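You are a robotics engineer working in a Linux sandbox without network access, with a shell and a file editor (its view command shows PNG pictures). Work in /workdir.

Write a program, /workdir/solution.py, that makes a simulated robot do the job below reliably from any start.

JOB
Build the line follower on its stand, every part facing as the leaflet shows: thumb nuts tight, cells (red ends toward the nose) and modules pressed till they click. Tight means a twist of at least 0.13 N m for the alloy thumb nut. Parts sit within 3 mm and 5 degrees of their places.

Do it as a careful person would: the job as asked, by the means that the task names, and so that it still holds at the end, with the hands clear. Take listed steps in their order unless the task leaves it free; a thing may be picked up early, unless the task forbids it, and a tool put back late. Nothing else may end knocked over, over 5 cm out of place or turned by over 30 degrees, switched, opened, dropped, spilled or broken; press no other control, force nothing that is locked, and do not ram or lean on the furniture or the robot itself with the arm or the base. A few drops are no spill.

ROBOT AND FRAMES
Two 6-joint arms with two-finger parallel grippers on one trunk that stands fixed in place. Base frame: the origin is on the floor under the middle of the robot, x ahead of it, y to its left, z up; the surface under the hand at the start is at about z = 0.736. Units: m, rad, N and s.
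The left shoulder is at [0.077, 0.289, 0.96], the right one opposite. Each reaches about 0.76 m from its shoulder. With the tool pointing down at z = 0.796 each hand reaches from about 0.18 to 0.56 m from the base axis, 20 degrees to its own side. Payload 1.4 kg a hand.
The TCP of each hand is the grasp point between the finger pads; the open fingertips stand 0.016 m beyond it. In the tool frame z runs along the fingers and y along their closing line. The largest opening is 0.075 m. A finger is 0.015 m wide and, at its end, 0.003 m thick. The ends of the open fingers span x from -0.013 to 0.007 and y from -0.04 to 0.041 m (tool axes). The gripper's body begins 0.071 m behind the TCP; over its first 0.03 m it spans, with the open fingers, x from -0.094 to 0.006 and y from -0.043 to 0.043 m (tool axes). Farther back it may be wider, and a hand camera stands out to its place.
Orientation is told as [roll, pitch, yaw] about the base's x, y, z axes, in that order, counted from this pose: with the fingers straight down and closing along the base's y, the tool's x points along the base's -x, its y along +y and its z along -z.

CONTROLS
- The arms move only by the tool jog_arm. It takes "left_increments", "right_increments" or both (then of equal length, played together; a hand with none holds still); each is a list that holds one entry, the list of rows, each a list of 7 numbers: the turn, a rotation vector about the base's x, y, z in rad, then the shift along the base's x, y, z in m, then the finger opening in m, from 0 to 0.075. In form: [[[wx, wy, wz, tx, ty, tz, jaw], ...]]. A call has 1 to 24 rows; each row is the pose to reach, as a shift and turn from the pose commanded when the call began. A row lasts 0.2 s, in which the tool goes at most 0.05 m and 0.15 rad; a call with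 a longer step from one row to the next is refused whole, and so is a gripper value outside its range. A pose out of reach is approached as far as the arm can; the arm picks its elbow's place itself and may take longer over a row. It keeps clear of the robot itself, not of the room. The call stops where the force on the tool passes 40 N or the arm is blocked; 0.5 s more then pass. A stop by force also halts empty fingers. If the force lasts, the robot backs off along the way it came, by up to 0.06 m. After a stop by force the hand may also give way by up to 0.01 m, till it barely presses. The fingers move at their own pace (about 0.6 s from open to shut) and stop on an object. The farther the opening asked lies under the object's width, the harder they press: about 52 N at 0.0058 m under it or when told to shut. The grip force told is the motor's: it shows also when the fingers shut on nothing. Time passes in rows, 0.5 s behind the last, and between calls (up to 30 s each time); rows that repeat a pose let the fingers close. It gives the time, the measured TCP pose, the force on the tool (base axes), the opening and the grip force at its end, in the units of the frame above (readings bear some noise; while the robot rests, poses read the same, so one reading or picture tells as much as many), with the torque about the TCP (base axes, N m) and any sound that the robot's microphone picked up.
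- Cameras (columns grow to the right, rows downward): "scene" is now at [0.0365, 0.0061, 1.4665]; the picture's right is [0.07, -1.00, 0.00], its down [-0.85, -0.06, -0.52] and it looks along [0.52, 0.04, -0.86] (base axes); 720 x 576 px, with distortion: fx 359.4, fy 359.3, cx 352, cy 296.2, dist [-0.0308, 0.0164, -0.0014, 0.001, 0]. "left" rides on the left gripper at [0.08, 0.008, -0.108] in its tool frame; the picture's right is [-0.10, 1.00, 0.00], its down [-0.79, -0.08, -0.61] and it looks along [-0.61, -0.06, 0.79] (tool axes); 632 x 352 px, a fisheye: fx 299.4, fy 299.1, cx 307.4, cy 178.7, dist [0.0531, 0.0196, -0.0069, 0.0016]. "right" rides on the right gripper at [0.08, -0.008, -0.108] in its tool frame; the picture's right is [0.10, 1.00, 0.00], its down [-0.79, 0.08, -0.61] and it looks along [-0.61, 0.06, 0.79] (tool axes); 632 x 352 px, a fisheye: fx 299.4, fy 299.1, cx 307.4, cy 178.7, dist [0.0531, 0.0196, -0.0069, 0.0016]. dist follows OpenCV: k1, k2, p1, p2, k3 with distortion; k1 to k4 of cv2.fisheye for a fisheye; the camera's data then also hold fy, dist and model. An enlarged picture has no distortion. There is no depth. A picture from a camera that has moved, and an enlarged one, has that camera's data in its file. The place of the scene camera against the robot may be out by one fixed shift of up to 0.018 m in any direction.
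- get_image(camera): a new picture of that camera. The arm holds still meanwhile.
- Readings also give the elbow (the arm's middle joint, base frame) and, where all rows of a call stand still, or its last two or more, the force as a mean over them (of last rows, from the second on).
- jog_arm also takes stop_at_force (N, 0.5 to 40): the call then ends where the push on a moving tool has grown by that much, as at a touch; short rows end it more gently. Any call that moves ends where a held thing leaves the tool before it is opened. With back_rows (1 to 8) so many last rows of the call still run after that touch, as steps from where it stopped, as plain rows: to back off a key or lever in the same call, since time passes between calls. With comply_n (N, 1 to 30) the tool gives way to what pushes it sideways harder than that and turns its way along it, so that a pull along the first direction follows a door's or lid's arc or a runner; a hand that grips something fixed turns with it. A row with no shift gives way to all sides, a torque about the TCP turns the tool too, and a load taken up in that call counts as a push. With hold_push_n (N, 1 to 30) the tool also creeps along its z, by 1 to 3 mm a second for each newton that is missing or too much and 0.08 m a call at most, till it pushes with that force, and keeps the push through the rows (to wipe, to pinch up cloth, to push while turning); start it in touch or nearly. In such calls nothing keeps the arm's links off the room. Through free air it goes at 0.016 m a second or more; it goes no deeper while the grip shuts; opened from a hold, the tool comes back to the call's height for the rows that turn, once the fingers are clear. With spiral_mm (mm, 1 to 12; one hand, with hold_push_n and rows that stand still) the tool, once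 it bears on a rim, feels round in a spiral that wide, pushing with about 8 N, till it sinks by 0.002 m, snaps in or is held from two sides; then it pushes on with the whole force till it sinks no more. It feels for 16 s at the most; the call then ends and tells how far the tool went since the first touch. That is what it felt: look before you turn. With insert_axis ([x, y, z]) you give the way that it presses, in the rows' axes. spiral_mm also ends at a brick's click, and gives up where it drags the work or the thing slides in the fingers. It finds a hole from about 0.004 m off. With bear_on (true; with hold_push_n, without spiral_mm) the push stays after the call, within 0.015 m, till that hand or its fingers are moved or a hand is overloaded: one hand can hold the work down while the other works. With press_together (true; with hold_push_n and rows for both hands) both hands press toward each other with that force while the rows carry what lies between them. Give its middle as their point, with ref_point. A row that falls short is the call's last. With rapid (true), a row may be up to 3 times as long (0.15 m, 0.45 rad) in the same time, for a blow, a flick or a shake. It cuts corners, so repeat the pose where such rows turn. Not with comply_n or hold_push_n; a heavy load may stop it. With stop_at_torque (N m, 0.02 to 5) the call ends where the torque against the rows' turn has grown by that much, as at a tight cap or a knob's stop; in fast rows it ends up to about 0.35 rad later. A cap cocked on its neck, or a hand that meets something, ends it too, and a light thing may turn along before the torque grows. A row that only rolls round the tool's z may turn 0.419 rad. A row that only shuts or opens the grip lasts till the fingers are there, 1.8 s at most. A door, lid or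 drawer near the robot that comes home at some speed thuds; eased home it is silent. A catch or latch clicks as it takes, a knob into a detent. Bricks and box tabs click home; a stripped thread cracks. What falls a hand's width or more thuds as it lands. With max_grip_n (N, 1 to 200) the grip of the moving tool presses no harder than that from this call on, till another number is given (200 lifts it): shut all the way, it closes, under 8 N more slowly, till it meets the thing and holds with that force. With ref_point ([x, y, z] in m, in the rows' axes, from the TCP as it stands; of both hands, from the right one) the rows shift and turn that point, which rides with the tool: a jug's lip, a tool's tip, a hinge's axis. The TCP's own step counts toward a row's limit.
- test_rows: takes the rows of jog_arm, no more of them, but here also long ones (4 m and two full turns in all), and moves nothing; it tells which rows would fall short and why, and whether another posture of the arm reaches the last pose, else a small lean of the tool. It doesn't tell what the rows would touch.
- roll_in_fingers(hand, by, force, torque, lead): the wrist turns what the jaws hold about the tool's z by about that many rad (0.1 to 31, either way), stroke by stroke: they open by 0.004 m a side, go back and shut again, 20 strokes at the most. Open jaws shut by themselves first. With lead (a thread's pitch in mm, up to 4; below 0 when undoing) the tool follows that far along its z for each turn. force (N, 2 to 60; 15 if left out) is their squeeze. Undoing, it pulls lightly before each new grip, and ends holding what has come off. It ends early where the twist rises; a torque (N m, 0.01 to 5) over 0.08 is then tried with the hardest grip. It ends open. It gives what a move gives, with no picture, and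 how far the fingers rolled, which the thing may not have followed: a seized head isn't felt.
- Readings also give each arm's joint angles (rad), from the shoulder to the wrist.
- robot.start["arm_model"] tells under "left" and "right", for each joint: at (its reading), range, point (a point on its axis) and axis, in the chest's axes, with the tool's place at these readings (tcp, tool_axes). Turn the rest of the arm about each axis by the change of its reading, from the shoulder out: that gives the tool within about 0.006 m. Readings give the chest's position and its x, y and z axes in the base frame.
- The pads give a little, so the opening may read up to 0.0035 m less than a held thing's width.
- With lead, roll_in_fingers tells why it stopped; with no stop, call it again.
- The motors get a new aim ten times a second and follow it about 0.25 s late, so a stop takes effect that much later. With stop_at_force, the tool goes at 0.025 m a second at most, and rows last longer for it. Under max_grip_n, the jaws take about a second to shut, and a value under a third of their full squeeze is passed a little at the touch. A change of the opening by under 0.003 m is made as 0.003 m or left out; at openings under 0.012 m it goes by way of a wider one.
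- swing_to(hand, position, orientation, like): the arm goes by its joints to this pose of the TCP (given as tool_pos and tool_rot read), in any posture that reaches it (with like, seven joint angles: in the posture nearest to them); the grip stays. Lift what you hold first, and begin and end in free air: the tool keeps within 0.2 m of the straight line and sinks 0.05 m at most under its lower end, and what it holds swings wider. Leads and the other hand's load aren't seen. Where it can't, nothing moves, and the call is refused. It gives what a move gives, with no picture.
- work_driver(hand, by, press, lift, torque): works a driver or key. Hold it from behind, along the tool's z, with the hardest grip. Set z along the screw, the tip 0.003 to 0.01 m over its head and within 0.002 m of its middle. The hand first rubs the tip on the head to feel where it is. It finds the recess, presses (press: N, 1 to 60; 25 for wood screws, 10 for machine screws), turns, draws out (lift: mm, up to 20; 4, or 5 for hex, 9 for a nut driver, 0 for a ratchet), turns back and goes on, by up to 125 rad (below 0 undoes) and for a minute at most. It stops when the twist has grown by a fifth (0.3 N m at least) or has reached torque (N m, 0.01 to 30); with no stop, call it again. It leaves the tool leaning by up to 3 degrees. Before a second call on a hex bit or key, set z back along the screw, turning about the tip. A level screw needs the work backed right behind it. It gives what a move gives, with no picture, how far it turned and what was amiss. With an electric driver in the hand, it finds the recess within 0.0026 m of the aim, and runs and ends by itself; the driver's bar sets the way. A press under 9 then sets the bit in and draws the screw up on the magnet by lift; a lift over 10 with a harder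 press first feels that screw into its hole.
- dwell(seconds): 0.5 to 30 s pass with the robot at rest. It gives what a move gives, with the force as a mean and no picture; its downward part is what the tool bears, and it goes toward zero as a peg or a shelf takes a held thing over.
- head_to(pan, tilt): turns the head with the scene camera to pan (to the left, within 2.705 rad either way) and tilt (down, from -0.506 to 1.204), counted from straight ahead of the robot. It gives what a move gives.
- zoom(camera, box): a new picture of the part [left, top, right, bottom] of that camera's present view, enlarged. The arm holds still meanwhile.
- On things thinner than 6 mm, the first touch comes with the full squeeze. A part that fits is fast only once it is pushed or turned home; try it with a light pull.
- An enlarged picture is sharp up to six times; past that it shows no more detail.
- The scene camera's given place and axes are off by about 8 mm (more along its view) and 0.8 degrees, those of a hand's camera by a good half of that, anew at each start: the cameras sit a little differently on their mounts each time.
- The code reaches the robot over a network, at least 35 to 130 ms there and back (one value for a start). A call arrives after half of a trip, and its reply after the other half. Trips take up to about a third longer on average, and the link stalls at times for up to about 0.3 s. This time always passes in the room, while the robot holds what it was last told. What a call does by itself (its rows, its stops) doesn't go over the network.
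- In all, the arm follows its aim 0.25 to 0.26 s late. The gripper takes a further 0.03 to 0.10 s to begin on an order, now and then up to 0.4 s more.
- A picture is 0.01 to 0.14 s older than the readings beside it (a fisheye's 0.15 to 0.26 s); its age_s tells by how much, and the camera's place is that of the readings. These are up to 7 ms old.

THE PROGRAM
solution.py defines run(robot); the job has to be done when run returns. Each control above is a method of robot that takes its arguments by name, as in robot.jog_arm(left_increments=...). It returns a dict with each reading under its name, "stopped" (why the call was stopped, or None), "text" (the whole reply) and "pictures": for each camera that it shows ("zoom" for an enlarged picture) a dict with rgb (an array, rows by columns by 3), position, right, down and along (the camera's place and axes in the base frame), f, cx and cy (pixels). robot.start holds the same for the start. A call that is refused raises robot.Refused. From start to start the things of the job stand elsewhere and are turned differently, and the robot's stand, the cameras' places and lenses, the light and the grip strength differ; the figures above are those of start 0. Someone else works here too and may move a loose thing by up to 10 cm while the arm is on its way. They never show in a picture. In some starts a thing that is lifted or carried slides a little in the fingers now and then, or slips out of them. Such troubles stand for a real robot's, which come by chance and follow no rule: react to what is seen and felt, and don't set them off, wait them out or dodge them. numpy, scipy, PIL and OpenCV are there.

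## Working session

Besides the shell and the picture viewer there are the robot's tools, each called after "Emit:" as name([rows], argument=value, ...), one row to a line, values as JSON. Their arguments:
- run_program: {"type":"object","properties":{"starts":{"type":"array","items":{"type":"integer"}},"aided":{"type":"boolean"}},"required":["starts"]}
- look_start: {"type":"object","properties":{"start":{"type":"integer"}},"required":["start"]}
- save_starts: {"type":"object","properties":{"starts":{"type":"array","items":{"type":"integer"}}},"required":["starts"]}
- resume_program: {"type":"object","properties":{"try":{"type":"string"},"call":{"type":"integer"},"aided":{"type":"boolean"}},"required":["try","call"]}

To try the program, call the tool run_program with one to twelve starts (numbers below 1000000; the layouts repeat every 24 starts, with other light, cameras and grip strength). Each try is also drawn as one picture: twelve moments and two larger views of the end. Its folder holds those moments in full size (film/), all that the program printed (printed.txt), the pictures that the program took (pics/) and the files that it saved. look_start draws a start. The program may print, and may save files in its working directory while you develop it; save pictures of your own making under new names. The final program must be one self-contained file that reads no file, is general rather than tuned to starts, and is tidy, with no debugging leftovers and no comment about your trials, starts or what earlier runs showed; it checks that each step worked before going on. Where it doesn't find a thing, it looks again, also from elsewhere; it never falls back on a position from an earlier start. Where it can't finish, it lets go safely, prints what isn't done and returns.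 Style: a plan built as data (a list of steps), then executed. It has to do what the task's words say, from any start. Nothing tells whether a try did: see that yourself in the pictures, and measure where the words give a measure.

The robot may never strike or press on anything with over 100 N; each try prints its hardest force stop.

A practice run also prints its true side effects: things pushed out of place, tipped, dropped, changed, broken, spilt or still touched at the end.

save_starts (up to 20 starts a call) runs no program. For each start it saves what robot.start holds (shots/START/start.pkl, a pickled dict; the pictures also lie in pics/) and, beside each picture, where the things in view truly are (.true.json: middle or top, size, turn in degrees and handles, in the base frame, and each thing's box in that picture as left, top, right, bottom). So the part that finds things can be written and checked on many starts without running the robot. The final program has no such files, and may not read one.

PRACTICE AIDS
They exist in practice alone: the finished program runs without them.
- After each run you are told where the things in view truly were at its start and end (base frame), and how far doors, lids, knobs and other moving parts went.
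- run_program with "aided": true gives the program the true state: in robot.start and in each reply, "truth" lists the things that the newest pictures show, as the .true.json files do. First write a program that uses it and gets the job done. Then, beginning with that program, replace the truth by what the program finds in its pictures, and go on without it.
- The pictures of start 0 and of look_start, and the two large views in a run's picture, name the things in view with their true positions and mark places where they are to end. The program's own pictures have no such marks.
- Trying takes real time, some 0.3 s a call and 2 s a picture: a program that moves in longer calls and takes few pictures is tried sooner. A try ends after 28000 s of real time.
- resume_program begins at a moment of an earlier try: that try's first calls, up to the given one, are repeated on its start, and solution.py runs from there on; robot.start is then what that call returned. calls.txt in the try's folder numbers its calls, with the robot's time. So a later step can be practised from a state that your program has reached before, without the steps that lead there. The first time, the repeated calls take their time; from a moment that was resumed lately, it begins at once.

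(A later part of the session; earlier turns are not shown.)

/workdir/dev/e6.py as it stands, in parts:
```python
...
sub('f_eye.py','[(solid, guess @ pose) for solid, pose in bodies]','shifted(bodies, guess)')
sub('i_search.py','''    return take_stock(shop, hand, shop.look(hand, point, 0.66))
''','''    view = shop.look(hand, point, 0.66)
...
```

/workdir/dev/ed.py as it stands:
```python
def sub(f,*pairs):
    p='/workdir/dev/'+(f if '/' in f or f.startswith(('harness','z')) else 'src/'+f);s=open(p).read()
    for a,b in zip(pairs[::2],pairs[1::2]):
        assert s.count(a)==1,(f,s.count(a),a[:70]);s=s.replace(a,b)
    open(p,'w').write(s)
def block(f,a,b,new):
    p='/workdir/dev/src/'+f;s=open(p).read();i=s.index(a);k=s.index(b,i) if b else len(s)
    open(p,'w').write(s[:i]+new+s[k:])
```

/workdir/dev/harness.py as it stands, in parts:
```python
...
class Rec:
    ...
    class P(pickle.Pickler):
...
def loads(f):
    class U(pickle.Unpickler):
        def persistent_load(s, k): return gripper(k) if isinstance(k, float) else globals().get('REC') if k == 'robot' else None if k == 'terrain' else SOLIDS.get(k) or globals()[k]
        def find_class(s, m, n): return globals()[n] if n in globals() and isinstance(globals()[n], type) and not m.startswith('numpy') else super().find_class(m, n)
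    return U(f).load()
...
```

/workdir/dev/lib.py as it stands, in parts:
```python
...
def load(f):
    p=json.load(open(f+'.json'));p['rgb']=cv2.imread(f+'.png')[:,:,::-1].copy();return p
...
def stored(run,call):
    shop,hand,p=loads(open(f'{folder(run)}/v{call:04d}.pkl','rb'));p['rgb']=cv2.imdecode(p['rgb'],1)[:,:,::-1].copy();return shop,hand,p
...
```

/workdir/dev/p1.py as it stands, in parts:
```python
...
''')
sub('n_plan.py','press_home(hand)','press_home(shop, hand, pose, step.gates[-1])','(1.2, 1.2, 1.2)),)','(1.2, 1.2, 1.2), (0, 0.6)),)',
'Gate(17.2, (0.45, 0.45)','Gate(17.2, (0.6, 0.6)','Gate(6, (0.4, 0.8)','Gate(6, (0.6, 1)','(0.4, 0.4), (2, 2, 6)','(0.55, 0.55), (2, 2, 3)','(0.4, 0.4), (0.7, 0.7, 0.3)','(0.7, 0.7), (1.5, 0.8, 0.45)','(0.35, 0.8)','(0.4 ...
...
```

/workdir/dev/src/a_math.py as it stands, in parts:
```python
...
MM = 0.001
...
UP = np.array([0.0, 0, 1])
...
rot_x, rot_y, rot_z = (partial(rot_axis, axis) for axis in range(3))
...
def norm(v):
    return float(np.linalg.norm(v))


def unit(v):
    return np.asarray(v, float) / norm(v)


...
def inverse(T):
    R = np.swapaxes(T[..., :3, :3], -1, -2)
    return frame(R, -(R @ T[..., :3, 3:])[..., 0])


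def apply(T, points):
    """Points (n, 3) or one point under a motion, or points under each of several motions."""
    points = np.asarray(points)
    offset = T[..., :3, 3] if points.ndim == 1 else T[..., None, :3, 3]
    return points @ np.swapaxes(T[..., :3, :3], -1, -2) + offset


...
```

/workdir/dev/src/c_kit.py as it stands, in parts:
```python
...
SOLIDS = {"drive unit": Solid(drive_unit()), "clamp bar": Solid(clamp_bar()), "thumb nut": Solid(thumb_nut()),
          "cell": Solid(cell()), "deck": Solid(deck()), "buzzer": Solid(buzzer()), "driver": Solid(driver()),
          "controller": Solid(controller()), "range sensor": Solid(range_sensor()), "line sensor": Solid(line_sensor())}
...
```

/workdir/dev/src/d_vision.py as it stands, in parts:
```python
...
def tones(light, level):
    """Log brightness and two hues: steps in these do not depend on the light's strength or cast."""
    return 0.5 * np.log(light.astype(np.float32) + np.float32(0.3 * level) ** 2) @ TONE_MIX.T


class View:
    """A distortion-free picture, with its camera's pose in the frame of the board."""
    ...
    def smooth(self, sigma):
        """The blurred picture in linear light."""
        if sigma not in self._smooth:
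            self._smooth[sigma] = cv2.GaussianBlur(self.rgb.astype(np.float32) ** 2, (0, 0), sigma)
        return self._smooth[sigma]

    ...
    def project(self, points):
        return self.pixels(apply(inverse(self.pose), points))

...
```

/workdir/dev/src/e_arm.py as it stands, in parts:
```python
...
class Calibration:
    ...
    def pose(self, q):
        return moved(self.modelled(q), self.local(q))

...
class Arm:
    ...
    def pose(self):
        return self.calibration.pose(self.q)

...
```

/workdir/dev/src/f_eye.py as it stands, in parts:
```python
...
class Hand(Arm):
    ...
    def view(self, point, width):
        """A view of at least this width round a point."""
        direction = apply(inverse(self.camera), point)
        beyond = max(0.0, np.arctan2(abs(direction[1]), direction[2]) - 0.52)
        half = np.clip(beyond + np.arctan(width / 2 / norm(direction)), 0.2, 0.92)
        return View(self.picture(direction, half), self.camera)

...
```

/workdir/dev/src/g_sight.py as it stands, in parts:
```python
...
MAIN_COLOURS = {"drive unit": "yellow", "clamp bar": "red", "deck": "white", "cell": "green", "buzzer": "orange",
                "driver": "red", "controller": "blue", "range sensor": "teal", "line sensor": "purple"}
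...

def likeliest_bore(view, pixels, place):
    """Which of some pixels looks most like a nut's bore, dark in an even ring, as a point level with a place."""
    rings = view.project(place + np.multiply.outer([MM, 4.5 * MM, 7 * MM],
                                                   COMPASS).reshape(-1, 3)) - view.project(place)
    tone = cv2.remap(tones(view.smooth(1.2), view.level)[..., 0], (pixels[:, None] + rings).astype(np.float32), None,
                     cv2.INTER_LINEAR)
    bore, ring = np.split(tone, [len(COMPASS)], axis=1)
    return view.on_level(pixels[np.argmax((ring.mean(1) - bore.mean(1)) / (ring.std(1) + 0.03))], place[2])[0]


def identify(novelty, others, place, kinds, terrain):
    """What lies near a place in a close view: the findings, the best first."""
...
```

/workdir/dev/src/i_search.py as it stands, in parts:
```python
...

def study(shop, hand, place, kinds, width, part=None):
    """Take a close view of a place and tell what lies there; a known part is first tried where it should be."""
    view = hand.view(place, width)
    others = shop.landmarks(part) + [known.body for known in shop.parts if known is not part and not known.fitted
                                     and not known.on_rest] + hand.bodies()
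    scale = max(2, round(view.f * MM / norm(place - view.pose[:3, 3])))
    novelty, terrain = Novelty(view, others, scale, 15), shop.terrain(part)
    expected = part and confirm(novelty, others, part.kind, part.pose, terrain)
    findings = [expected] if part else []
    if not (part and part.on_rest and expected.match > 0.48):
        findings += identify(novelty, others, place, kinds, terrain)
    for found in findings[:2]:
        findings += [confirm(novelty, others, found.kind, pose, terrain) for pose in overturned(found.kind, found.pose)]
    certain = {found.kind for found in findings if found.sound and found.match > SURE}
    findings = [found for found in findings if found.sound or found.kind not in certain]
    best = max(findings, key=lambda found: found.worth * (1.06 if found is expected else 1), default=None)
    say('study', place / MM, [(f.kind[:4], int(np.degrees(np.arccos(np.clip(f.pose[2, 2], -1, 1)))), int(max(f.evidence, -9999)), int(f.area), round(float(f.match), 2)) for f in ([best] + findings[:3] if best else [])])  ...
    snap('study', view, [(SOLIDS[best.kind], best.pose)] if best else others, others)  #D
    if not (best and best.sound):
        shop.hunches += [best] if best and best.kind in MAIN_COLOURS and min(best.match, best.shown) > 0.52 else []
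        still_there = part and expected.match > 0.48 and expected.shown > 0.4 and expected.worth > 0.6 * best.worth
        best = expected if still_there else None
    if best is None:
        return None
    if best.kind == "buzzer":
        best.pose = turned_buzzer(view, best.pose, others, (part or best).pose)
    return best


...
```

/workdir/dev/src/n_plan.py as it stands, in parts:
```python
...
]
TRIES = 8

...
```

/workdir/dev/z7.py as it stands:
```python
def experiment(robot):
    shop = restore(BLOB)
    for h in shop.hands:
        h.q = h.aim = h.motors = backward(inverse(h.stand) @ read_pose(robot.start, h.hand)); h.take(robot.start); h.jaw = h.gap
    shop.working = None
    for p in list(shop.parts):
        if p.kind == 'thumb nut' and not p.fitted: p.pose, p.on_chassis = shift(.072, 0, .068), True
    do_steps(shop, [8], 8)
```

View /workdir/pics/m1.png

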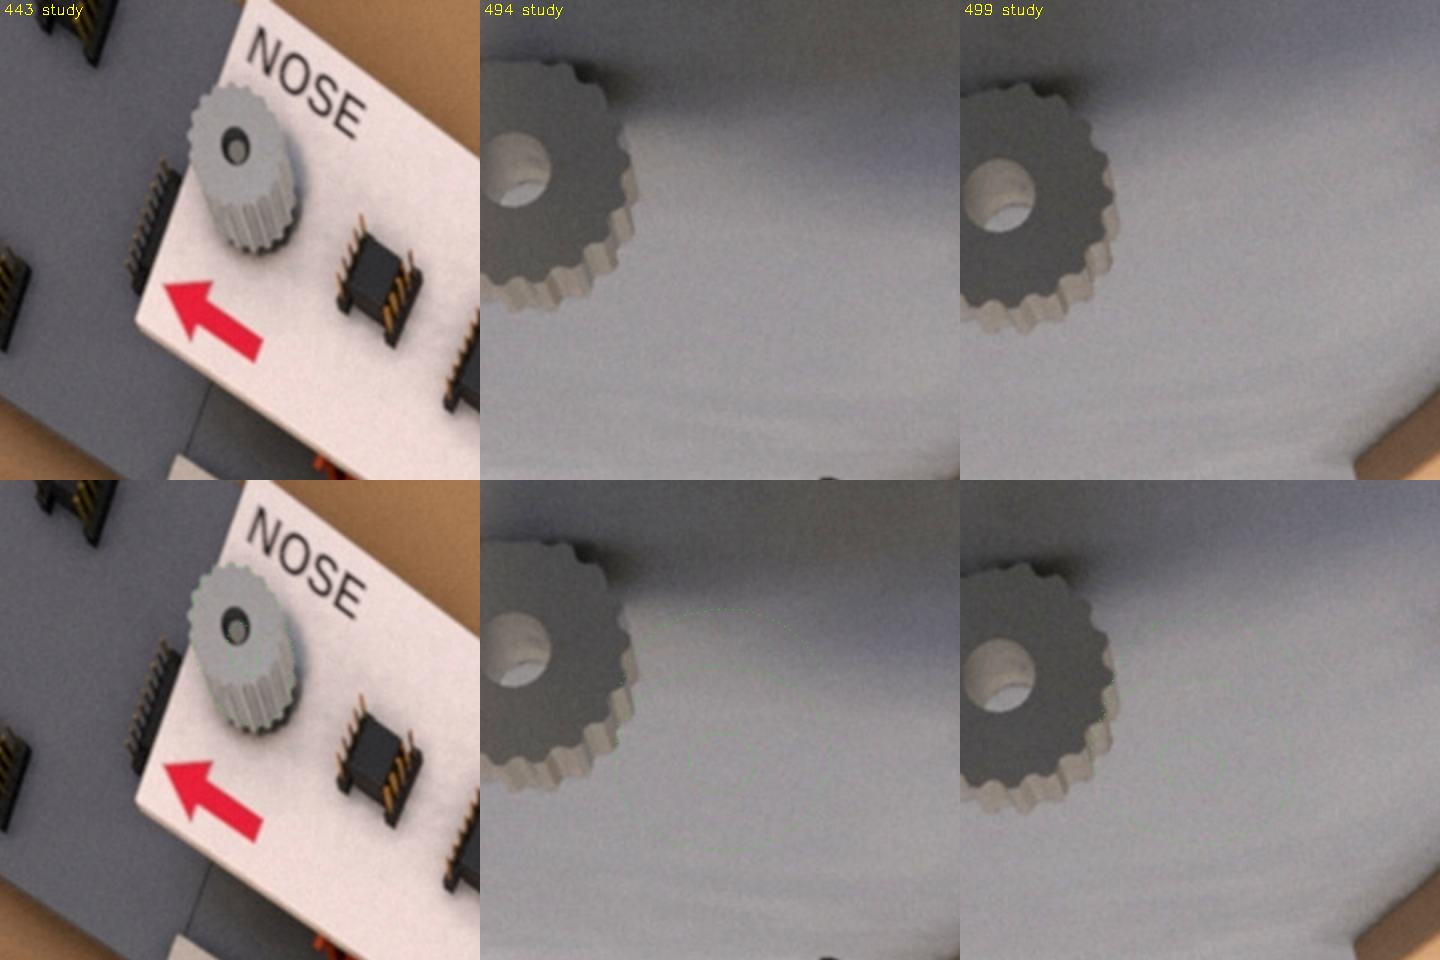

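```bash
cd /workdir/dev; python - <<'E'
from ed import sub
sub('i_search.py','''def study(shop, hand, place, kinds, width, part=None):
''','''def credible(found, view, known):
    """Bare metal has no telling colour, so a nut has to show its outline and must not be a known one seen again."""
    eye = view.pose[:3, 3]
    sight = unit(apply(found.pose, SOLIDS[found.kind].middle) - eye)
    again = any(part.kind == found.kind and norm(np.cross(sight, part.middle - eye)) < 0.009 for part in known)
    return found.kind in MAIN_COLOURS or found.match > 0.35 and not again


def study(shop, hand, place, kinds, width, part=None):
''','''        findings += identify(novelty, others, place, kinds, terrain)
''','''        findings += identify(novelty, others, place, kinds, terrain)
    findings = [found for found in findings if credible(found, view, set(shop.parts) - {part})]
''','''        still_there = part and expected.match > 0.48 and expected.shown > 0.4 and expected.worth > 0.6 * best.worth
        best = expected if still_there else None
''','''        fair = part and best and expected.match > 0.48 and expected.shown > 0.4
        best = expected if fair and expected.worth > 0.6 * best.worth else None
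''')
sub('n_plan.py','TRIES = 8','TRIES = 12')
E
sed -n 9,48p src/i_search.py | grep -v '#D'; python build.py z2.py z7.py ../runs/054_start102/cp_0426_after7.pkl
```

```text
def credible(found, view, known):
    """Bare metal has no telling colour, so a nut has to show its outline and must not be a known one seen again."""
    eye = view.pose[:3, 3]
    sight = unit(apply(found.pose, SOLIDS[found.kind].middle) - eye)
    again = any(part.kind == found.kind and norm(np.cross(sight, part.middle - eye)) < 0.009 for part in known)
    return found.kind in MAIN_COLOURS or found.match > 0.35 and not again


def study(shop, hand, place, kinds, width, part=None):
    """Take a close view of a place and tell what lies there; a known part is first tried where it should be."""
    view = hand.view(place, width)
    others = shop.landmarks(part) + [known.body for known in shop.parts if known is not part and not known.fitted
                                     and not known.on_rest] + hand.bodies()
    scale = max(2, round(view.f * MM / norm(place - view.pose[:3, 3])))
    novelty, terrain = Novelty(view, others, scale, 15), shop.terrain(part)
    expected = part and confirm(novelty, others, part.kind, part.pose, terrain)
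    findings = [expected] if part else []
    if not (part and part.on_rest and expected.match > 0.48):
        findings += identify(novelty, others, place, kinds, terrain)
    findings = [found for found in findings if credible(found, view, set(shop.parts) - {part})]
    for found in findings[:2]:
        findings += [confirm(novelty, others, found.kind, pose, terrain) for pose in overturned(found.kind, found.pose)]
    certain = {found.kind for found in findings if found.sound and found.match > SURE}
    findings = [found for found in findings if found.sound or found.kind not in certain]
    best = max(findings, key=lambda found: found.worth * (1.06 if found is expected else 1), default=None)
    if not (best and best.sound):
        shop.hunches += [best] if best and best.kind in MAIN_COLOURS and min(best.match, best.shown) > 0.52 else []
        fair = part and best and expected.match > 0.48 and expected.shown > 0.4
        best = expected if fair and expected.worth > 0.6 * best.worth else None
    if best is None:
        return None
    if best.kind == "buzzer":
        best.pose = turned_buzzer(view, best.pose, others, (part or best).pose)
    return best


def turned_buzzer(view, pose, others, earlier):
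    """A buzzer looks alike after a quarter turn but for its strips; if they do not show, the earlier pose decides."""
resume 054_start102 426
```

Emit:
resume_program(try="053_start102", call=656, aided=true)

```text
start 102: the program ran to its end; ended at 1493 s after 112 calls; force stops 0; side effects: none; picture: runs/056_start102/film.png
truly, at the start (base frame, m): drive unit middle [0.523, 0.401, 0.782], turned -85.0 degrees; drive unit middle [0.532, 0.301, 0.782], turned -85.0 degrees; clamp bar middle [0.479, 0.474, 0.764], turned -85.0 degrees; upper deck middle [0.621, -0.181, 0.766], turned -85.0 degrees; lithium cell middle [0.402, 0.137, 0.758], turned 81.0 degrees; line sensor middle [0.474, -0.114, 0.756], turned 27.0 degrees; lithium cell middle [0.61, 0.29, 0.758], turned 107.0 degrees; line sensor middle [0.398, -0.135, 0.744], turned -136.0 degrees; alloy thumb nut middle [0.65, -0.039, 0.755], turned -162.0 degrees; alloy thumb nut middle [0.377, -0.009, 0.743], turned -70.0 degrees; alloy thumb nut middle [0.444, -0.034, 0.755], turned -1.0 degrees; controller board middle [0.487, -0.351, 0.756], turned -112.0 degrees; driver module middle [0.534, -0.251, 0.758], turned 23.0 degrees; buzzer module middle [0.521, -0.166, 0.759], turned -117.0 degrees; range sensor middle [0.465, -0.221, 0.757], turned 144.0 degrees; robot chassis middle [0.533, 0.083, 0.787], turned -85.0 degrees
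truly, at the end (base frame, m): drive unit middle [0.584, -0.027, 0.786], turned 95.0 degrees; drive unit middle [0.502, -0.034, 0.785], turned -85.0 degrees; clamp bar middle [0.542, -0.031, 0.801], turned 94.0 degrees; upper deck middle [0.534, 0.072, 0.808], turned -85.0 degrees; line sensor middle [0.474, -0.114, 0.756], turned 27.0 degrees; lithium cell middle [0.516, 0.07, 0.784], turned -86.0 degrees; line sensor middle [0.398, -0.135, 0.744], turned -136.0 degrees; alloy thumb nut middle [0.542, -0.03, 0.81], turned -39.0 degrees; alloy thumb nut middle [0.529, 0.131, 0.812], turned 52.0 degrees; alloy thumb nut middle [0.538, -0.01, 0.811], turned 17.0 degrees; controller board middle [0.487, -0.351, 0.756], turned -112.0 degrees; driver module middle [0.534, -0.251, 0.758], turned 23.0 degrees; buzzer module middle [0.521, -0.165, 0.759], turned -117.0 degrees; range sensor middle [0.465, -0.221, 0.757], turned 144.0 degrees; robot board middle [0.648, 0.092, 0.757], turned -85.0 degrees; robot leaflet middle [0.788, 0.104, 0.882], turned -85.0 degrees
TROUBLE the thumb nut is no longer where it was
TROUBLE the thumb nut is no longer where it was
TROUBLE the fingers have missed the thumb nut
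TROUBLE the fingers have missed the thumb nut
TROUBLE the fingers do not get round the thumb nut
TROUBLE the thumb nut is no longer where it was
TROUBLE the left hand was stopped on its way: out of reach
TROUBLE the thumb nut is no longer where it was
FAILED at step 8
Traceback (most recent call last):
  File "solution.py", line 3102, in run
    try: experiment(REC)
         ~~~~~~~~~~^^^^^
  File "solution.py", line 3152, in experiment
    do_steps(shop, [8], 8)
    ~~~~~~~~^^^^^^^^^^^^^^
  File "solution.py", line 3123, in do_steps
    if getattr(shop, 'true', None) is not None: truth_report(shop, shop.true, [step.kind, 'chassis'])
                                                ~~~~~~~~~~~~^^^^^^^^^^^^^^^^^^^^^^^^^^^^^^^^^^^^^^^^^
  File "solution.py", line 3110, in truth_report
    k = KINDS[t['name']]
        ~~~~~^^^^^^^^^^^
KeyError: 'robot leaflet'

calls 538 sim 1489 real 373
```

```bash
cd /workdir/dev; sed -i "s/k = KINDS\[t\['name'\]\]/k = KINDS.get(t['name'], 'other')/" z2.py; ./L 056 150 | grep -v -E " look |nudge|travel|\[\]$" | head -70
```

```text
[426 1199s] === STEP 8 rear nut on the deck
[426 1199s] start thumb nut 5.36 left width 17.8 33.8 skew 0.0 along [-0.25 0.43 -0.87] tip [-1.68 2.92 3.67] 1
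[430 1202s] located thumb nut 0.21 [-0.26 0.04 -0.01 0.14 1.21 -0.15]
[435 1202s] study [87.48 50.03 7.] [('thum', 91, -192, 194, 0.53), ('thum', 81, -175, 207, 0.42), ('thum', 91, -192, 194, 0.53)]
[437 1202s] study [40.51 -4.29 63.] [('thum', 76, -30, 187, 0.55), ('thum', 64, -22, 212, 0.53), ('thum', 104, -32, 189, 0.5), ('thum', 71, -26, 233, 
[438 1202s] study [10.27 4.03 63.] [('thum', 96, -102, 199, 0.77), ('thum', 96, -102, 199, 0.77)]
[438 1202s] TROUBLE the thumb nut is no longer where it was
[438 1202s] start thumb nut 14.3 left width 17.8 33.8 skew 0.0 along [0.13 0.23 -0.96] tip [0.7 2.6 9.92] 43
[441 1228s] study [13.63 0.39 72.35] [('thum', 55, -186, 200, 0.5), ('thum', 122, -162, 187, 0.48), ('thum', 51, -177, 188, 0.45), ('thum', 55, -186, 
[443 1228s] study [-58.88 148.78 7.] [('thum', 138, -45, 171, 0.84), ('thum', 138, -45, 171, 0.84)]
[443 1228s] TROUBLE the thumb nut is no longer where it was
[443 1228s] start thumb nut 4.21 left width 17.8 22.8 skew 0.0 along [0.34 0.51 -0.79] tip [1.08 -1.87 11.61] 43
[446 1250s] study [-53.01 150.78 13.63] [('thum', 147, -78, 185, 0.58), ('thum', 147, -78, 185, 0.58), ('thum', 24, -139, 200, 0.49)]
[446 1250s] found off by [8.44 -0.32 -0.51 0.81 -0.42 -2.9]
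[447 1254s] at grip [0.27 -0.35 -0.21 1.17 0.18 -0.26]
[448 1255s] settled [0.27 -0.43 -0.22 0.59 0.1 -0.45] [0.77 -0.36 -0.21]
[449 1256s] gripped 0.0 of 17.8 45.4
[449 1256s] TROUBLE the fingers have missed the thumb nut
[450 1258s] start thumb nut inf left width 17.8 0.0 skew -40.0 along [0.01 0.54 0.84] tip [0. -1. 5.] 43
[450 1258s] rake thumb nut 6.77 left [-0.92 -0.38 0.] along [-0.17 0.62 -0.77] closing [-0.31 -0.77 -0.56] [14.78 6.12 6.22]
[453 1281s] study [-52.07 151.24 12.34] [('thum', 136, -101, 192, 0.61), ('thum', 136, -101, 192, 0.61), ('thum', 45, -114, 187, 0.52)]
[453 1281s] start thumb nut 6.23 left width 17.8 22.8 skew 0.0 along [0.35 0.51 -0.78] tip [1.11 -1.93 11.52] 43
[456 1287s] study [-46.01 151.92 15.28] [('thum', 32, -17, 198, 0.74), ('thum', 140, -20, 210, 0.67), ('thum', 32, -17, 198, 0.74), ('thum', 31, -105,
[456 1287s] found off by [3.57 0.78 -2.2 -0.85 -1.5 -3.8]
[457 1291s] at grip [0.7 -0.57 -0.22 2.14 3.51 -0.98]
[460 1295s] settled [-0.34 -1.05 -0.54 -0.05 0.09 -0.4] [1.75 4.39 -1.04]
[461 1296s] gripped 0.0 of 17.8 46.1
[461 1296s] TROUBLE the fingers have missed the thumb nut
[462 1297s] start thumb nut inf left width 17.8 0.0 skew -40.0 along [0.05 0.64 0.77] tip [0. -1. 5.] 43
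[462 1297s] rake thumb nut 5.99 left [-0.92 -0.38 0.] along [-0.17 0.62 -0.77] closing [-0.31 -0.77 -0.56] [16.63 6.89 6.14]
[465 1320s] study [-46.55 150.65 12.07] [('thum', 134, -139, 190, 0.62), ('thum', 134, -139, 190, 0.62), ('thum', 121, -132, 198, 0.37), ('thum', 102,
[465 1320s] start thumb nut 8.53 left width 17.8 27.8 skew -16.0 along [0.11 0.57 -0.82] tip [0.59 -2.21 11.42] 43
[468 1325s] study [-43.62 151.92 16.07] [('thum', 131, -121, 223, 0.52), ('thum', 131, -121, 223, 0.52), ('thum', 41, -113, 210, 0.38)]
[468 1325s] found off by [-2.98 -0.26 -0.7 1.21 -0.12 -1.29]
[469 1329s] at grip [0.07 0.24 -0.16 -0.06 -0.74 -1.03]
[473 1334s] settled [0.19 -1.01 -0.79 3.91 -1.94 0.38] [0.23 2.92 -1.76]
[473 1334s] TROUBLE the fingers do not get round the thumb nut
[474 1335s] start thumb nut inf left width 17.8 0.0 skew -40.0 along [0.21 0.71 0.67] tip [0. -1. 5.] 43
[474 1335s] rake thumb nut 7.73 left [-0.92 -0.38 0.] along [0. 0.64 -0.77] closing [-0.5 -0.66 -0.56] [14.78 6.12 6.25]
[477 1356s] study [-42.25 151.34 14.26] [('thum', 37, -125, 202, 0.46), ('thum', 138, -111, 198, 0.42), ('thum', 39, -113, 188, 0.37), ('thum', 37, -1
[478 1356s] study [-42.25 151.34 14.26] [('thum', 37, -128, 202, 0.42), ('thum', 137, -108, 197, 0.35), ('thum', 37, -128, 202, 0.42)]
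[479 1356s] study [-41.32 151.5 7.] [('thum', 36, -133, 204, 0.44), ('thum', 134, -99, 191, 0.37), ('thum', 36, -133, 204, 0.44)]
[480 1356s] study [74.47 151.82 7.] [('thum', 129, -132, 284, 0.6), ('thum', 129, -132, 284, 0.6), ('thum', 121, -145, 315, 0.45), ('thum', 36, -182, 
[480 1356s] TROUBLE the thumb nut is no longer where it was
[483 1367s] study [-42.25 151.34 14.26] [('thum', 122, -356, 217, 0.36), ('thum', 122, -356, 217, 0.36), ('thum', 60, -333, 205, 0.33)]
[490 1374s] study [-315.4 50.36 7.] [('thum', 96, -304, 361, 0.52), ('thum', 96, -245, 281, 0.51), ('thum', 76, -189, 380, 0.39), ('thum', 90, -236, 2
[522 1450s] study [-132.43 -34.75 7.] [('thum', 82, 117, 269, 0.41), ('thum', 82, 117, 269, 0.41), ('thum', 11, 110, 254, 0.42), ('thum', 84, 105, 266
[523 1456s] SOUND out of reach
[524 1457s] TROUBLE the left hand was stopped on its way: out of reach
[528 1460s] study [92.56 52.32 7.] [('thum', 1, -103, 209, 0.53), ('thum', 178, -75, 238, 0.43), ('thum', 70, -150, 240, 0.42), ('thum', 13, -84, 220,
[532 1465s] study [-42.25 151.34 14.26] [('thum', 127, -478, 295, 0.48), ('thum', 127, -478, 295, 0.48), ('thum', 53, -447, 282, 0.32)]
[532 1465s] start thumb nut inf left width 17.8 0.0 skew -40.0 along [0.02 0.79 0.61] tip [0. -1. 5.] 43
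[532 1465s] rake thumb nut 6.54 left [-0.92 -0.38 0.] along [-0.17 0.62 -0.77] closing [-0.31 -0.77 -0.56] [16.63 6.89 6.4]
[537 1489s] study [65.62 153.25 7.] [('thum', 50, -205, 296, 0.59), ('thum', 118, -163, 329, 0.5), ('thum', 42, -218, 291, 0.43), ('thum', 50, -205, 2
[538 1489s] TROUBLE the thumb nut is no longer where it was
Traceback (most recent call last):
 File "solution.py", line 3102, in run
 try: experiment(REC)
 ~~~~~~~~~~^^^^^
 File "solution.py", line 3152, in experiment
 do_steps(shop, [8], 8)
 ~~~~~~~~^^^^^^^^^^^^^^
 File "solution.py", line 3123, in do_steps
 if getattr(shop, 'true', None) is not None: truth_report(shop, shop.true, [step.kind, 'chassis'])
 ~~~~~~~~~~~~^^^^^^^^^^^^^^^^^^^^^^^^^^^^^^^^^^^^^^^^^
 File "solution.py", line 3110, in truth_report
 k = KINDS[t['name']]
 ~~~~~^^^^^^^^^^^
KeyError: 'robot leaflet'
```

```bash
cd /workdir/dev; ./C 056 100 438_study 443_study 456_study 2>&1 | tail -3; grep -n -A22 "^def bench" src/c_kit.py; grep -n -B2 -A12 "class Fit" src/d_vision.py; sed -n '/^def fit_edges/,/^def search_shift/p' src/d_vision.py
```

```text
58:def bench():
59-    """The board with all that is fixed to it."""
60-    middle, size = (BOARD_LOW + BOARD_HIGH) / 2 / MM, (BOARD_HIGH - BOARD_LOW) / MM
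61-    pieces = [block(*middle, *size, -12, 0, "wood"), block(0, 7, 1260, 785, -40, -12, "table", edges=False),
62-              leaflet(), block(1, -114, 120, 16, 0, 0.3, "white"),
63-              block(-72, 0, 76, 80, 0, PLATE - 4, "cream"), block(98, 0, 64, 80, 0, PLATE - 4, "cream")]
64-    for side in SIDES:
65-        pieces += [block(x, 39.8 * side, 17.4, 6.4, 0, 27.8, "cream") for x in (-52.9, 84.7)]
66-        pieces += [block(-394, -20 + 22 * side, 32, 7.8, 0, 12, "wood"),
67-                   block(271.2 + 40 * side, 65, 8, 44, 0, 12, "wood")]
68-        pieces += [block(x + 15.7 * side, 24.8, 6.6, 43, 0, 26.7, "cream") for x in (-317.1, -217.1)]
69-        pieces += [block(x, -70 + 11.1 * side, 6, 2.8, 0, 6.2, "cream") for x in (-338.5, -298.5, -228.5, -188.5)]
70-    return pieces + [block(x, 24.8, 31, 43, 0, 20, "cream") for x in (-317.1, -217.1)]
71-
72-
73-def drive_unit():
74-    """Its origin is on the axis at the motor's inner end; the wheel lies toward -y."""
75-    return [rod("y", 0, 0, 12.3, -4.5, 0, "black"), rod("y", 0, 0, 12.3, -30.4, -4.5, "white"),
76-            rod("y", 0, 0, 12.3, -50.6, -30.4, "yellow"),
77-            rod("y", 0, 0, 2, -57.5, -50.6, "steel", sides=8, edges=False),
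78-            rod("y", 0, 0, 30.05, -61.5, -57.5, "black", sides=36, taper=0.962),
79-            rod("y", 0, 0, 30.05, -61.5, -65.5, "black", sides=36, taper=0.962),
80-            rod("y", 0, 0, 25, -65.52, -57.48, "yellow", sides=36)]
194-
195-@dataclass
196:class Fit:
197-    motion: np.ndarray
198-    certainty: np.ndarray
199-    match: float
200-    support: float
201-
202-    @property
203-    def worth(self):
204-        """The length of outline that was found, less a share of what was not."""
205-        return self.support * (1.4 - 0.4 / max(self.match, 0.05))
206-
207-
208-def fit_edges(views, bodies, others, pivot, prior, reaches=(12, 5, 3), start=None, spacing=6):
def fit_edges(views, bodies, others, pivot, prior, reaches=(12, 5, 3), start=None, spacing=6):
    """The rigid motion of the bodies that lays their edges on those of the pictures.

    The prior is the inverse covariance of that motion as a twist about the pivot.
    """
    total = np.eye(4) if start is None else start
    result = Fit(total, prior, 0.0, 0.0)
    for reach in reaches:
        placed = shifted(bodies, total)
        seen = []
        for view in views:
            line = outline(view, placed, others, spacing * (1.5 if reach > 8 else 1))
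            if len(line.points):
                seen.append((view, line, *edges_near(view, line, reach), apply(inverse(total), line.points)))
        if not seen:
            break
        for width in np.geomspace(0.7 * reach, max(0.2 * reach, 0.9), 5):
            normal, pull, found, expected = prior.copy(), -prior @ twist_of(total, pivot), 0.0, 0.0
            here = apply(total, pivot)
            for view, line, offsets, likeness, original in seen:
                points = apply(total, original)
                travelled = np.sum((view.project(points) - line.pixels) * line.normals, axis=1)
                widths = np.hypot(width, line.blurs)
                misses, worth = pick_edges(offsets, likeness, travelled, widths)
                rows = sensitivity(view, points, line.normals, here)
                weights = line.weights * worth / np.maximum(widths, 1.0) ** 2
                normal += rows.T @ (rows * weights[:, None])
                pull += rows.T @ (weights * misses)
                worth = pick_edges(offsets, likeness, travelled, np.hypot(2.5, line.blurs))[1]
                found += line.weights @ np.minimum(1.5 * worth, 1)
                expected += line.weights.sum()
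            total = motion(np.linalg.solve(normal, pull), here) @ total
            result = Fit(total, normal, found / expected, found)
    return result


def slopes(image):
    """Softly clipped gradients of a picture of tones, six channels."""
    both = np.dstack([cv2.Sobel(image, cv2.CV_32F, 1, 0), cv2.Sobel(image, cv2.CV_32F, 0, 1)]) / 4
    return both / (np.sqrt(np.sum(both ** 2, axis=2, keepdims=True)) + 0.12)


def search_shift(view, bodies, others, reach, rolls=(0.0,), scale=4, count=1):
```

View /workdir/pics/m1.png

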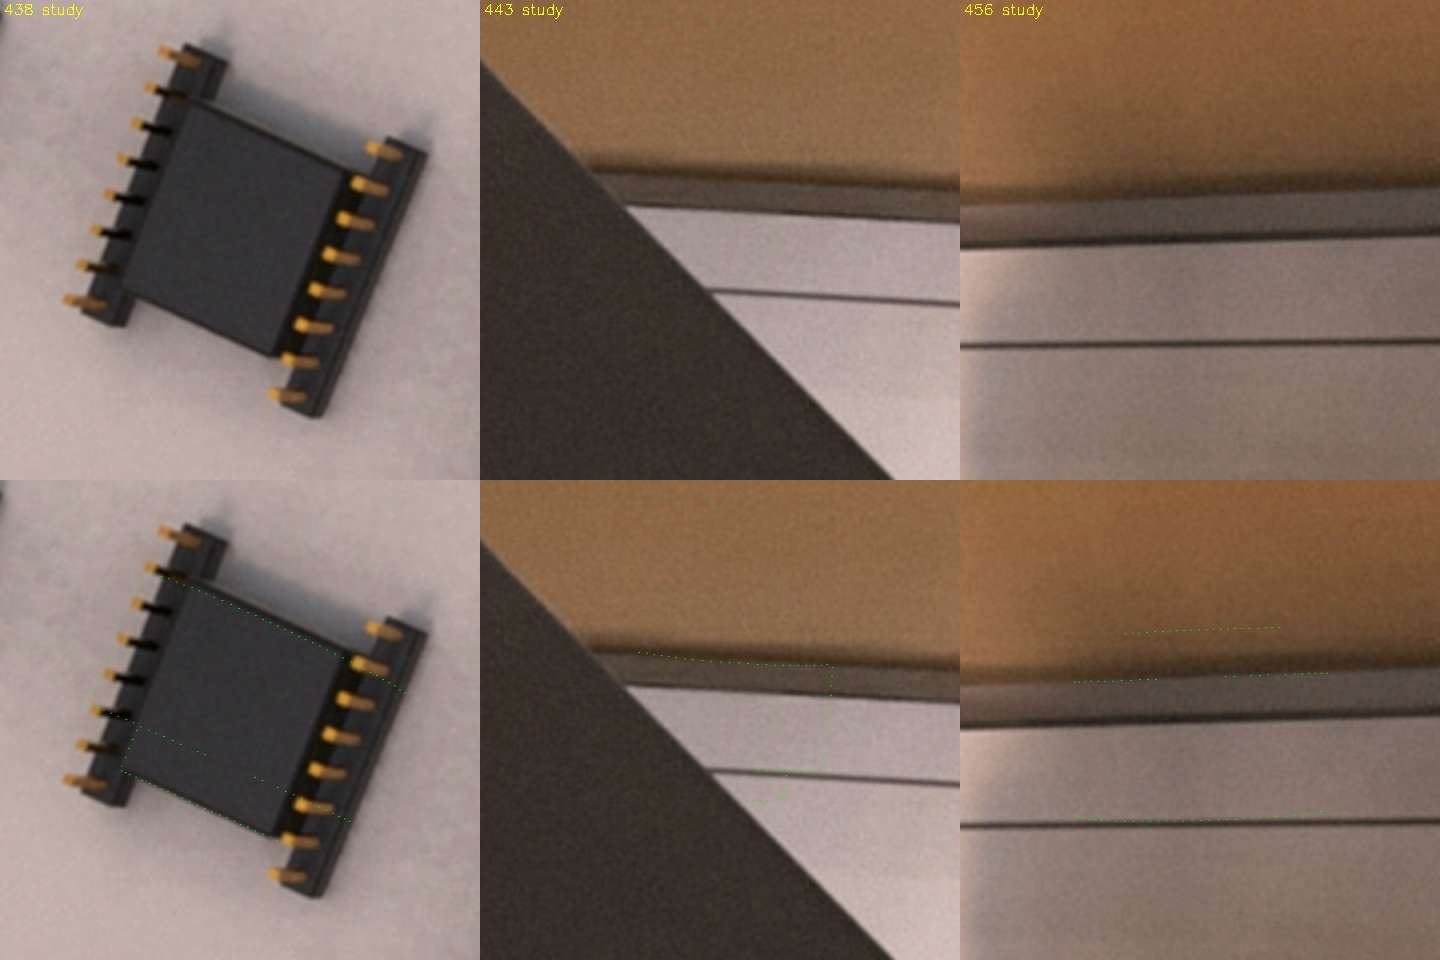

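```bash
cd /workdir/dev; python - <<'E'
from ed import sub
sub('g_sight.py','''def likeliest_bore(view, pixels, place):
''','''def fluting(view, pose):
    """How much more the tone changes round the near side of a nut than along its axis."""
    x, y, _ = apply(inverse(pose), view.pose[:3, 3])
    rim = rot_z(np.arctan2(y, x) + np.linspace(-0.9, 0.9, 21))[:, None, :, 0] * 8.5
    points = apply(pose, (rim + np.outer(np.linspace(5, 10, 7), UP)) * MM)
    tone = cv2.remap(tones(view.smooth(1.2), view.level)[..., 0], view.project(points).astype(np.float32), None,
                     cv2.INTER_LINEAR)
    return np.median(np.abs(np.diff(tone, axis=0))) / (np.median(np.abs(np.diff(tone, axis=1))) + 0.002)


def likeliest_bore(view, pixels, place):
''')
E
cat > t7.py <<'E'
from lib import *
from multiprocessing import Pool
def one(d):
    run=d.split('/')[-1];out=[]
    if not os.path.exists(d+'/snaps.pkl') or not os.path.exists(d+'/log.pkl'): return out
    L=pickle.load(open(d+'/log.pkl','rb'));f=open(d+'/snaps.pkl','rb')
    M={int(l[1:].split()[0]):l for l in open(d+'/log.txt') if '] study' in l}
    try:
        while True:
            n,tag,pose,bodies,others=loads(f)
            if tag!='study' or len(bodies)!=1 or "[('thum'" not in M.get(n,''): continue
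            m=float(M[n].split("[('thum'")[1].split(')')[0].split(',')[-1])
            if m<0.48: continue
            try: shop,hand,p=stored(run,n)
            except FileNotFoundError: continue
            v=View(p,pose);P=bodies[0][1];mid=apply(P,SOLIDS['thumb nut'].middle)
            first=426 if run[:3] in('055','056') else 0
            tr=L[n-first][2].get('truth') or []
            if getattr(shop,'true',None) is None: continue
            dist=min([norm(apply(inverse(shop.true),np.array(t['centre']))-mid) for t in tr if 'nut' in t['name']]+[1])
            out.append((run,n,m,abs(P[:3,2]@unit(mid-pose[:3,3])),float(fluting(v,P)),dist,np.degrees(np.arccos(np.clip(P[2,2],-1,1))),norm(mid-pose[:3,3])))
    except EOFError: pass
    return out
ds=[d for d in sorted(glob.glob('/workdir/runs/0*')) if int(d.split('/')[-1][:3]) in (47,48,49,50,54,55,56)]
R=sum(Pool(4).map(one,ds),[]);pickle.dump(R,open('t7.pkl','wb'))
A=np.array([r[2:] for r in R]);true=A[:,3]<.008
for lo,hi in((0,.3),(.3,.5),(.5,.65),(.65,.8),(.8,.9),(.9,1.01)):
    for name,s in(('true',true),('false',~true)):
        k=s&(A[:,1]>=lo)&(A[:,1]<hi)
        if k.any(): print(lo,hi,name,k.sum(),'flute',np.percentile(A[k,2],[0,5,25,50,75,95,100]).round(1),'match',np.percentile(A[k,0],[0,50,100]))
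print('true stances',np.histogram(A[true,4],[0,10,60,120,170,181])[0])
E
time python t7.py
```

```text
0 0.3 true 9 flute [ 0.3  0.6  2.4  2.8  8.2 21.6 22.4] match [0.82 0.94 1.  ]
0 0.3 false 91 flute [0.  0.1 0.2 0.4 0.8 1.4 1.9] match [0.48 0.6  1.  ]
0.3 0.5 true 14 flute [ 0.5  0.6  1.9  3.8  5.1 13.9 29.6] match [0.59 0.98 1.  ]
0.3 0.5 false 6 flute [0.5 0.6 0.8 0.9 0.9 1.1 1.2] match [0.52  0.535 0.82 ]
0.5 0.65 true 23 flute [0.  0.8 2.7 3.1 4.6 8.9 9.2] match [0.55 0.97 0.99]
0.5 0.65 false 8 flute [0.4 0.4 0.4 0.6 0.8 0.8 0.8] match [0.51  0.635 1.   ]
0.65 0.8 true 38 flute [ 1.   1.3  2.1  3.   4.3 11.1 16.5] match [0.87 0.97 1.  ]
0.65 0.8 false 5 flute [0.7 0.7 0.9 0.9 1.  1.1 1.1] match [0.51 0.52 0.6 ]
0.8 0.9 true 102 flute [ 1.   1.4  2.3  3.1  4.1  6.2 13.1] match [0.55 0.92 1.  ]
0.8 0.9 false 6 flute [0.5 0.8 1.9 2.6 3.3 3.4 3.4] match [0.53  0.715 0.94 ]
0.9 1.01 true 175 flute [ 0.   1.4  2.1  2.8  4.4 18.1 58. ] match [0.56 0.9  0.99]
0.9 1.01 false 10 flute [1.1 1.1 1.3 2.1 3.7 7.4 7.6] match [0.48 0.54 1.  ]
true stances [328   6  21   0   6]
real	0m16.137s
user	0m29.179s
sys	0m1.519s
```

```bash
cd /workdir/dev; python - <<'E'
import pickle
R=pickle.load(open('t7.pkl','rb'))
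S=[r for r in R if r[5]<.008 and r[3]<.65 and r[4]<1.8]
for r in S: print(r[0],r[1],*[round(float(x),2) for x in r[2:]])
open('/tmp/args','w').write(' '.join(f'{r[0]}/{r[1]}_study' for r in S[:8]))
E
./C 056 60 $(cat /tmp/args); python - <<'E'
import cv2
im=cv2.imread('/workdir/pics/m1.png');cv2.imwrite('/workdir/pics/m1.png',cv2.resize(im,None,fx=.42,fy=.42,interpolation=cv2.INTER_AREA))
E
```

```text
047_start51 23 0.59 0.4 0.71 0.0 43.22 0.33
047_start57 19 0.62 0.56 0.77 0.01 90.0 0.34
047_start58 462 0.55 0.55 0.95 0.01 90.04 0.2
047_start59 15 0.88 0.6 0.0 0.0 90.0 0.34
048_start51 23 0.63 0.41 0.49 0.0 43.23 0.34
048_start57 19 0.88 0.19 1.05 0.01 90.0 0.34
049_start57 32 0.82 0.25 0.32 0.0 43.23 0.33
050_start72 399 0.98 0.58 1.27 0.0 0.02 0.16
050_start94 42 1.0 0.41 1.78 0.0 0.05 0.15
```

View /workdir/pics/m1.png

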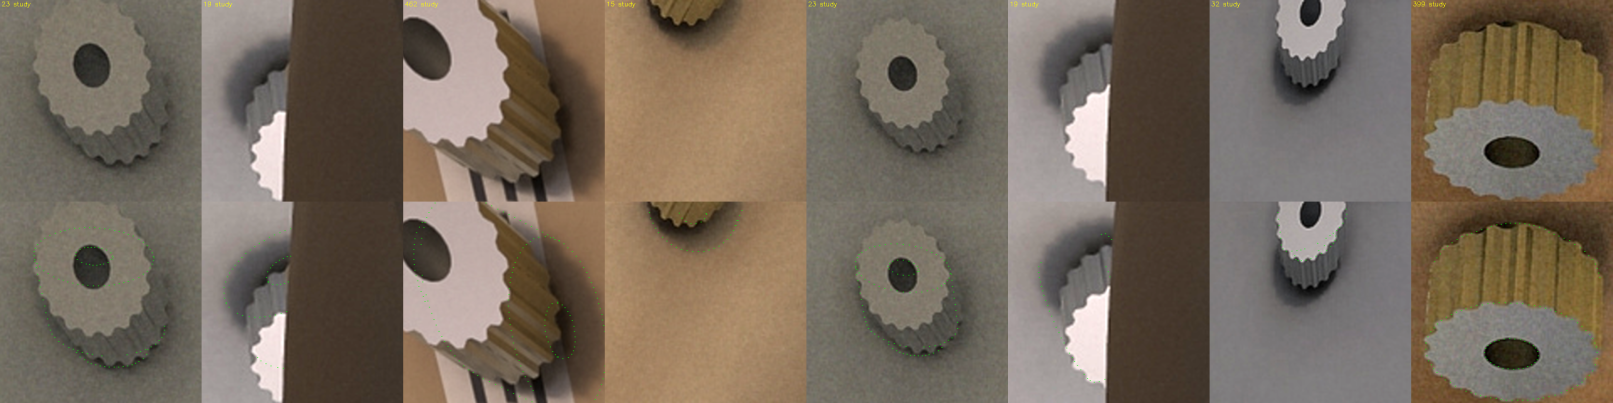

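```bash
cd /workdir/dev; python - <<'E'
from ed import sub
sub('i_search.py','''    """Bare metal has no telling colour, so a nut has to show its outline and must not be a known one seen again."""
    eye = view.pose[:3, 3]
    sight = unit(apply(found.pose, SOLIDS[found.kind].middle) - eye)
    again = any(part.kind == found.kind and norm(np.cross(sight, part.middle - eye)) < 0.009 for part in known)
    return found.kind in MAIN_COLOURS or found.match > 0.35 and not again
''','''    """A nut has no telling colour, so it has to show its outline and must not be a known one seen again.

    Tipped over and seen from the side, it also has to show its flutes, as any two straight edges would fit it.
    """
    if found.kind in MAIN_COLOURS:
        return True
    eye, axis = view.pose[:3, 3], found.pose[:3, 2]
    sight = unit(apply(found.pose, SOLIDS[found.kind].middle) - eye)
    again = any(part.kind == found.kind and norm(np.cross(sight, part.middle - eye)) < 0.009 for part in known)
    sidelong = abs(axis[2]) < 0.97 and abs(axis @ sight) < 0.75
    return found.match > 0.35 and not again and (not sidelong or fluting(view, found.pose) > 1.6)
''')
E
sed -i 's/\[8\], 8)/[8], 12)/' z7.py; python build.py z2.py z7.py ../runs/054_start102/cp_0426_after7.pkl
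```

```text
resume 054_start102 426
```

Emit:
resume_program(try="053_start102", call=656, aided=true)

```text
start 102: the program ran to its end; ended at 2676 s after 947 calls; force stops 0; side effects: none; picture: runs/057_start102/film.png
truly, at the start (base frame, m): drive unit middle [0.523, 0.401, 0.782], turned -85.0 degrees; drive unit middle [0.532, 0.301, 0.782], turned -85.0 degrees; clamp bar middle [0.479, 0.474, 0.764], turned -85.0 degrees; upper deck middle [0.621, -0.181, 0.766], turned -85.0 degrees; lithium cell middle [0.402, 0.137, 0.758], turned 81.0 degrees; line sensor middle [0.474, -0.114, 0.756], turned 27.0 degrees; lithium cell middle [0.61, 0.29, 0.758], turned 107.0 degrees; line sensor middle [0.398, -0.135, 0.744], turned -136.0 degrees; alloy thumb nut middle [0.65, -0.039, 0.755], turned -162.0 degrees; alloy thumb nut middle [0.377, -0.009, 0.743], turned -70.0 degrees; alloy thumb nut middle [0.444, -0.034, 0.755], turned -1.0 degrees; controller board middle [0.487, -0.351, 0.756], turned -112.0 degrees; driver module middle [0.534, -0.251, 0.758], turned 23.0 degrees; buzzer module middle [0.521, -0.166, 0.759], turned -117.0 degrees; range sensor middle [0.465, -0.221, 0.757], turned 144.0 degrees; robot chassis middle [0.533, 0.083, 0.787], turned -85.0 degrees
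truly, at the end (base frame, m): drive unit middle [0.584, -0.027, 0.786], turned 95.0 degrees; drive unit middle [0.502, -0.033, 0.785], turned -85.0 degrees; clamp bar middle [0.542, -0.03, 0.801], turned 94.0 degrees; upper deck middle [0.534, 0.072, 0.808], turned -85.0 degrees; line sensor middle [0.474, -0.114, 0.756], turned 27.0 degrees; lithium cell middle [0.516, 0.07, 0.784], turned -86.0 degrees; line sensor middle [0.398, -0.135, 0.744], turned -136.0 degrees; alloy thumb nut middle [0.542, -0.03, 0.81], turned -39.0 degrees; alloy thumb nut middle [0.528, 0.132, 0.812], turned 52.0 degrees; alloy thumb nut middle [0.561, 0.006, 0.779], turned 91.0 degrees; controller board middle [0.487, -0.351, 0.756], turned -112.0 degrees; driver module middle [0.534, -0.251, 0.758], turned 23.0 degrees; buzzer module middle [0.521, -0.165, 0.759], turned -117.0 degrees; range sensor middle [0.465, -0.221, 0.757], turned 144.0 degrees
TROUBLE the thumb nut is no longer where it was
TROUBLE the thumb nut slipped out of the fingers
TROUBLE no thumb nut is to be found
TROUBLE no thumb nut is to be found
TROUBLE no thumb nut is to be found
TROUBLE no thumb nut is to be found
TROUBLE no thumb nut is to be found
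TROUBLE no thumb nut is to be found
TROUBLE no thumb nut is to be found
TROUBLE no thumb nut is to be found
TROUBLE no thumb nut is to be found
TROUBLE no thumb nut is to be found
FAILED at step 8
calls 1373 sim 2676 real 1679
```

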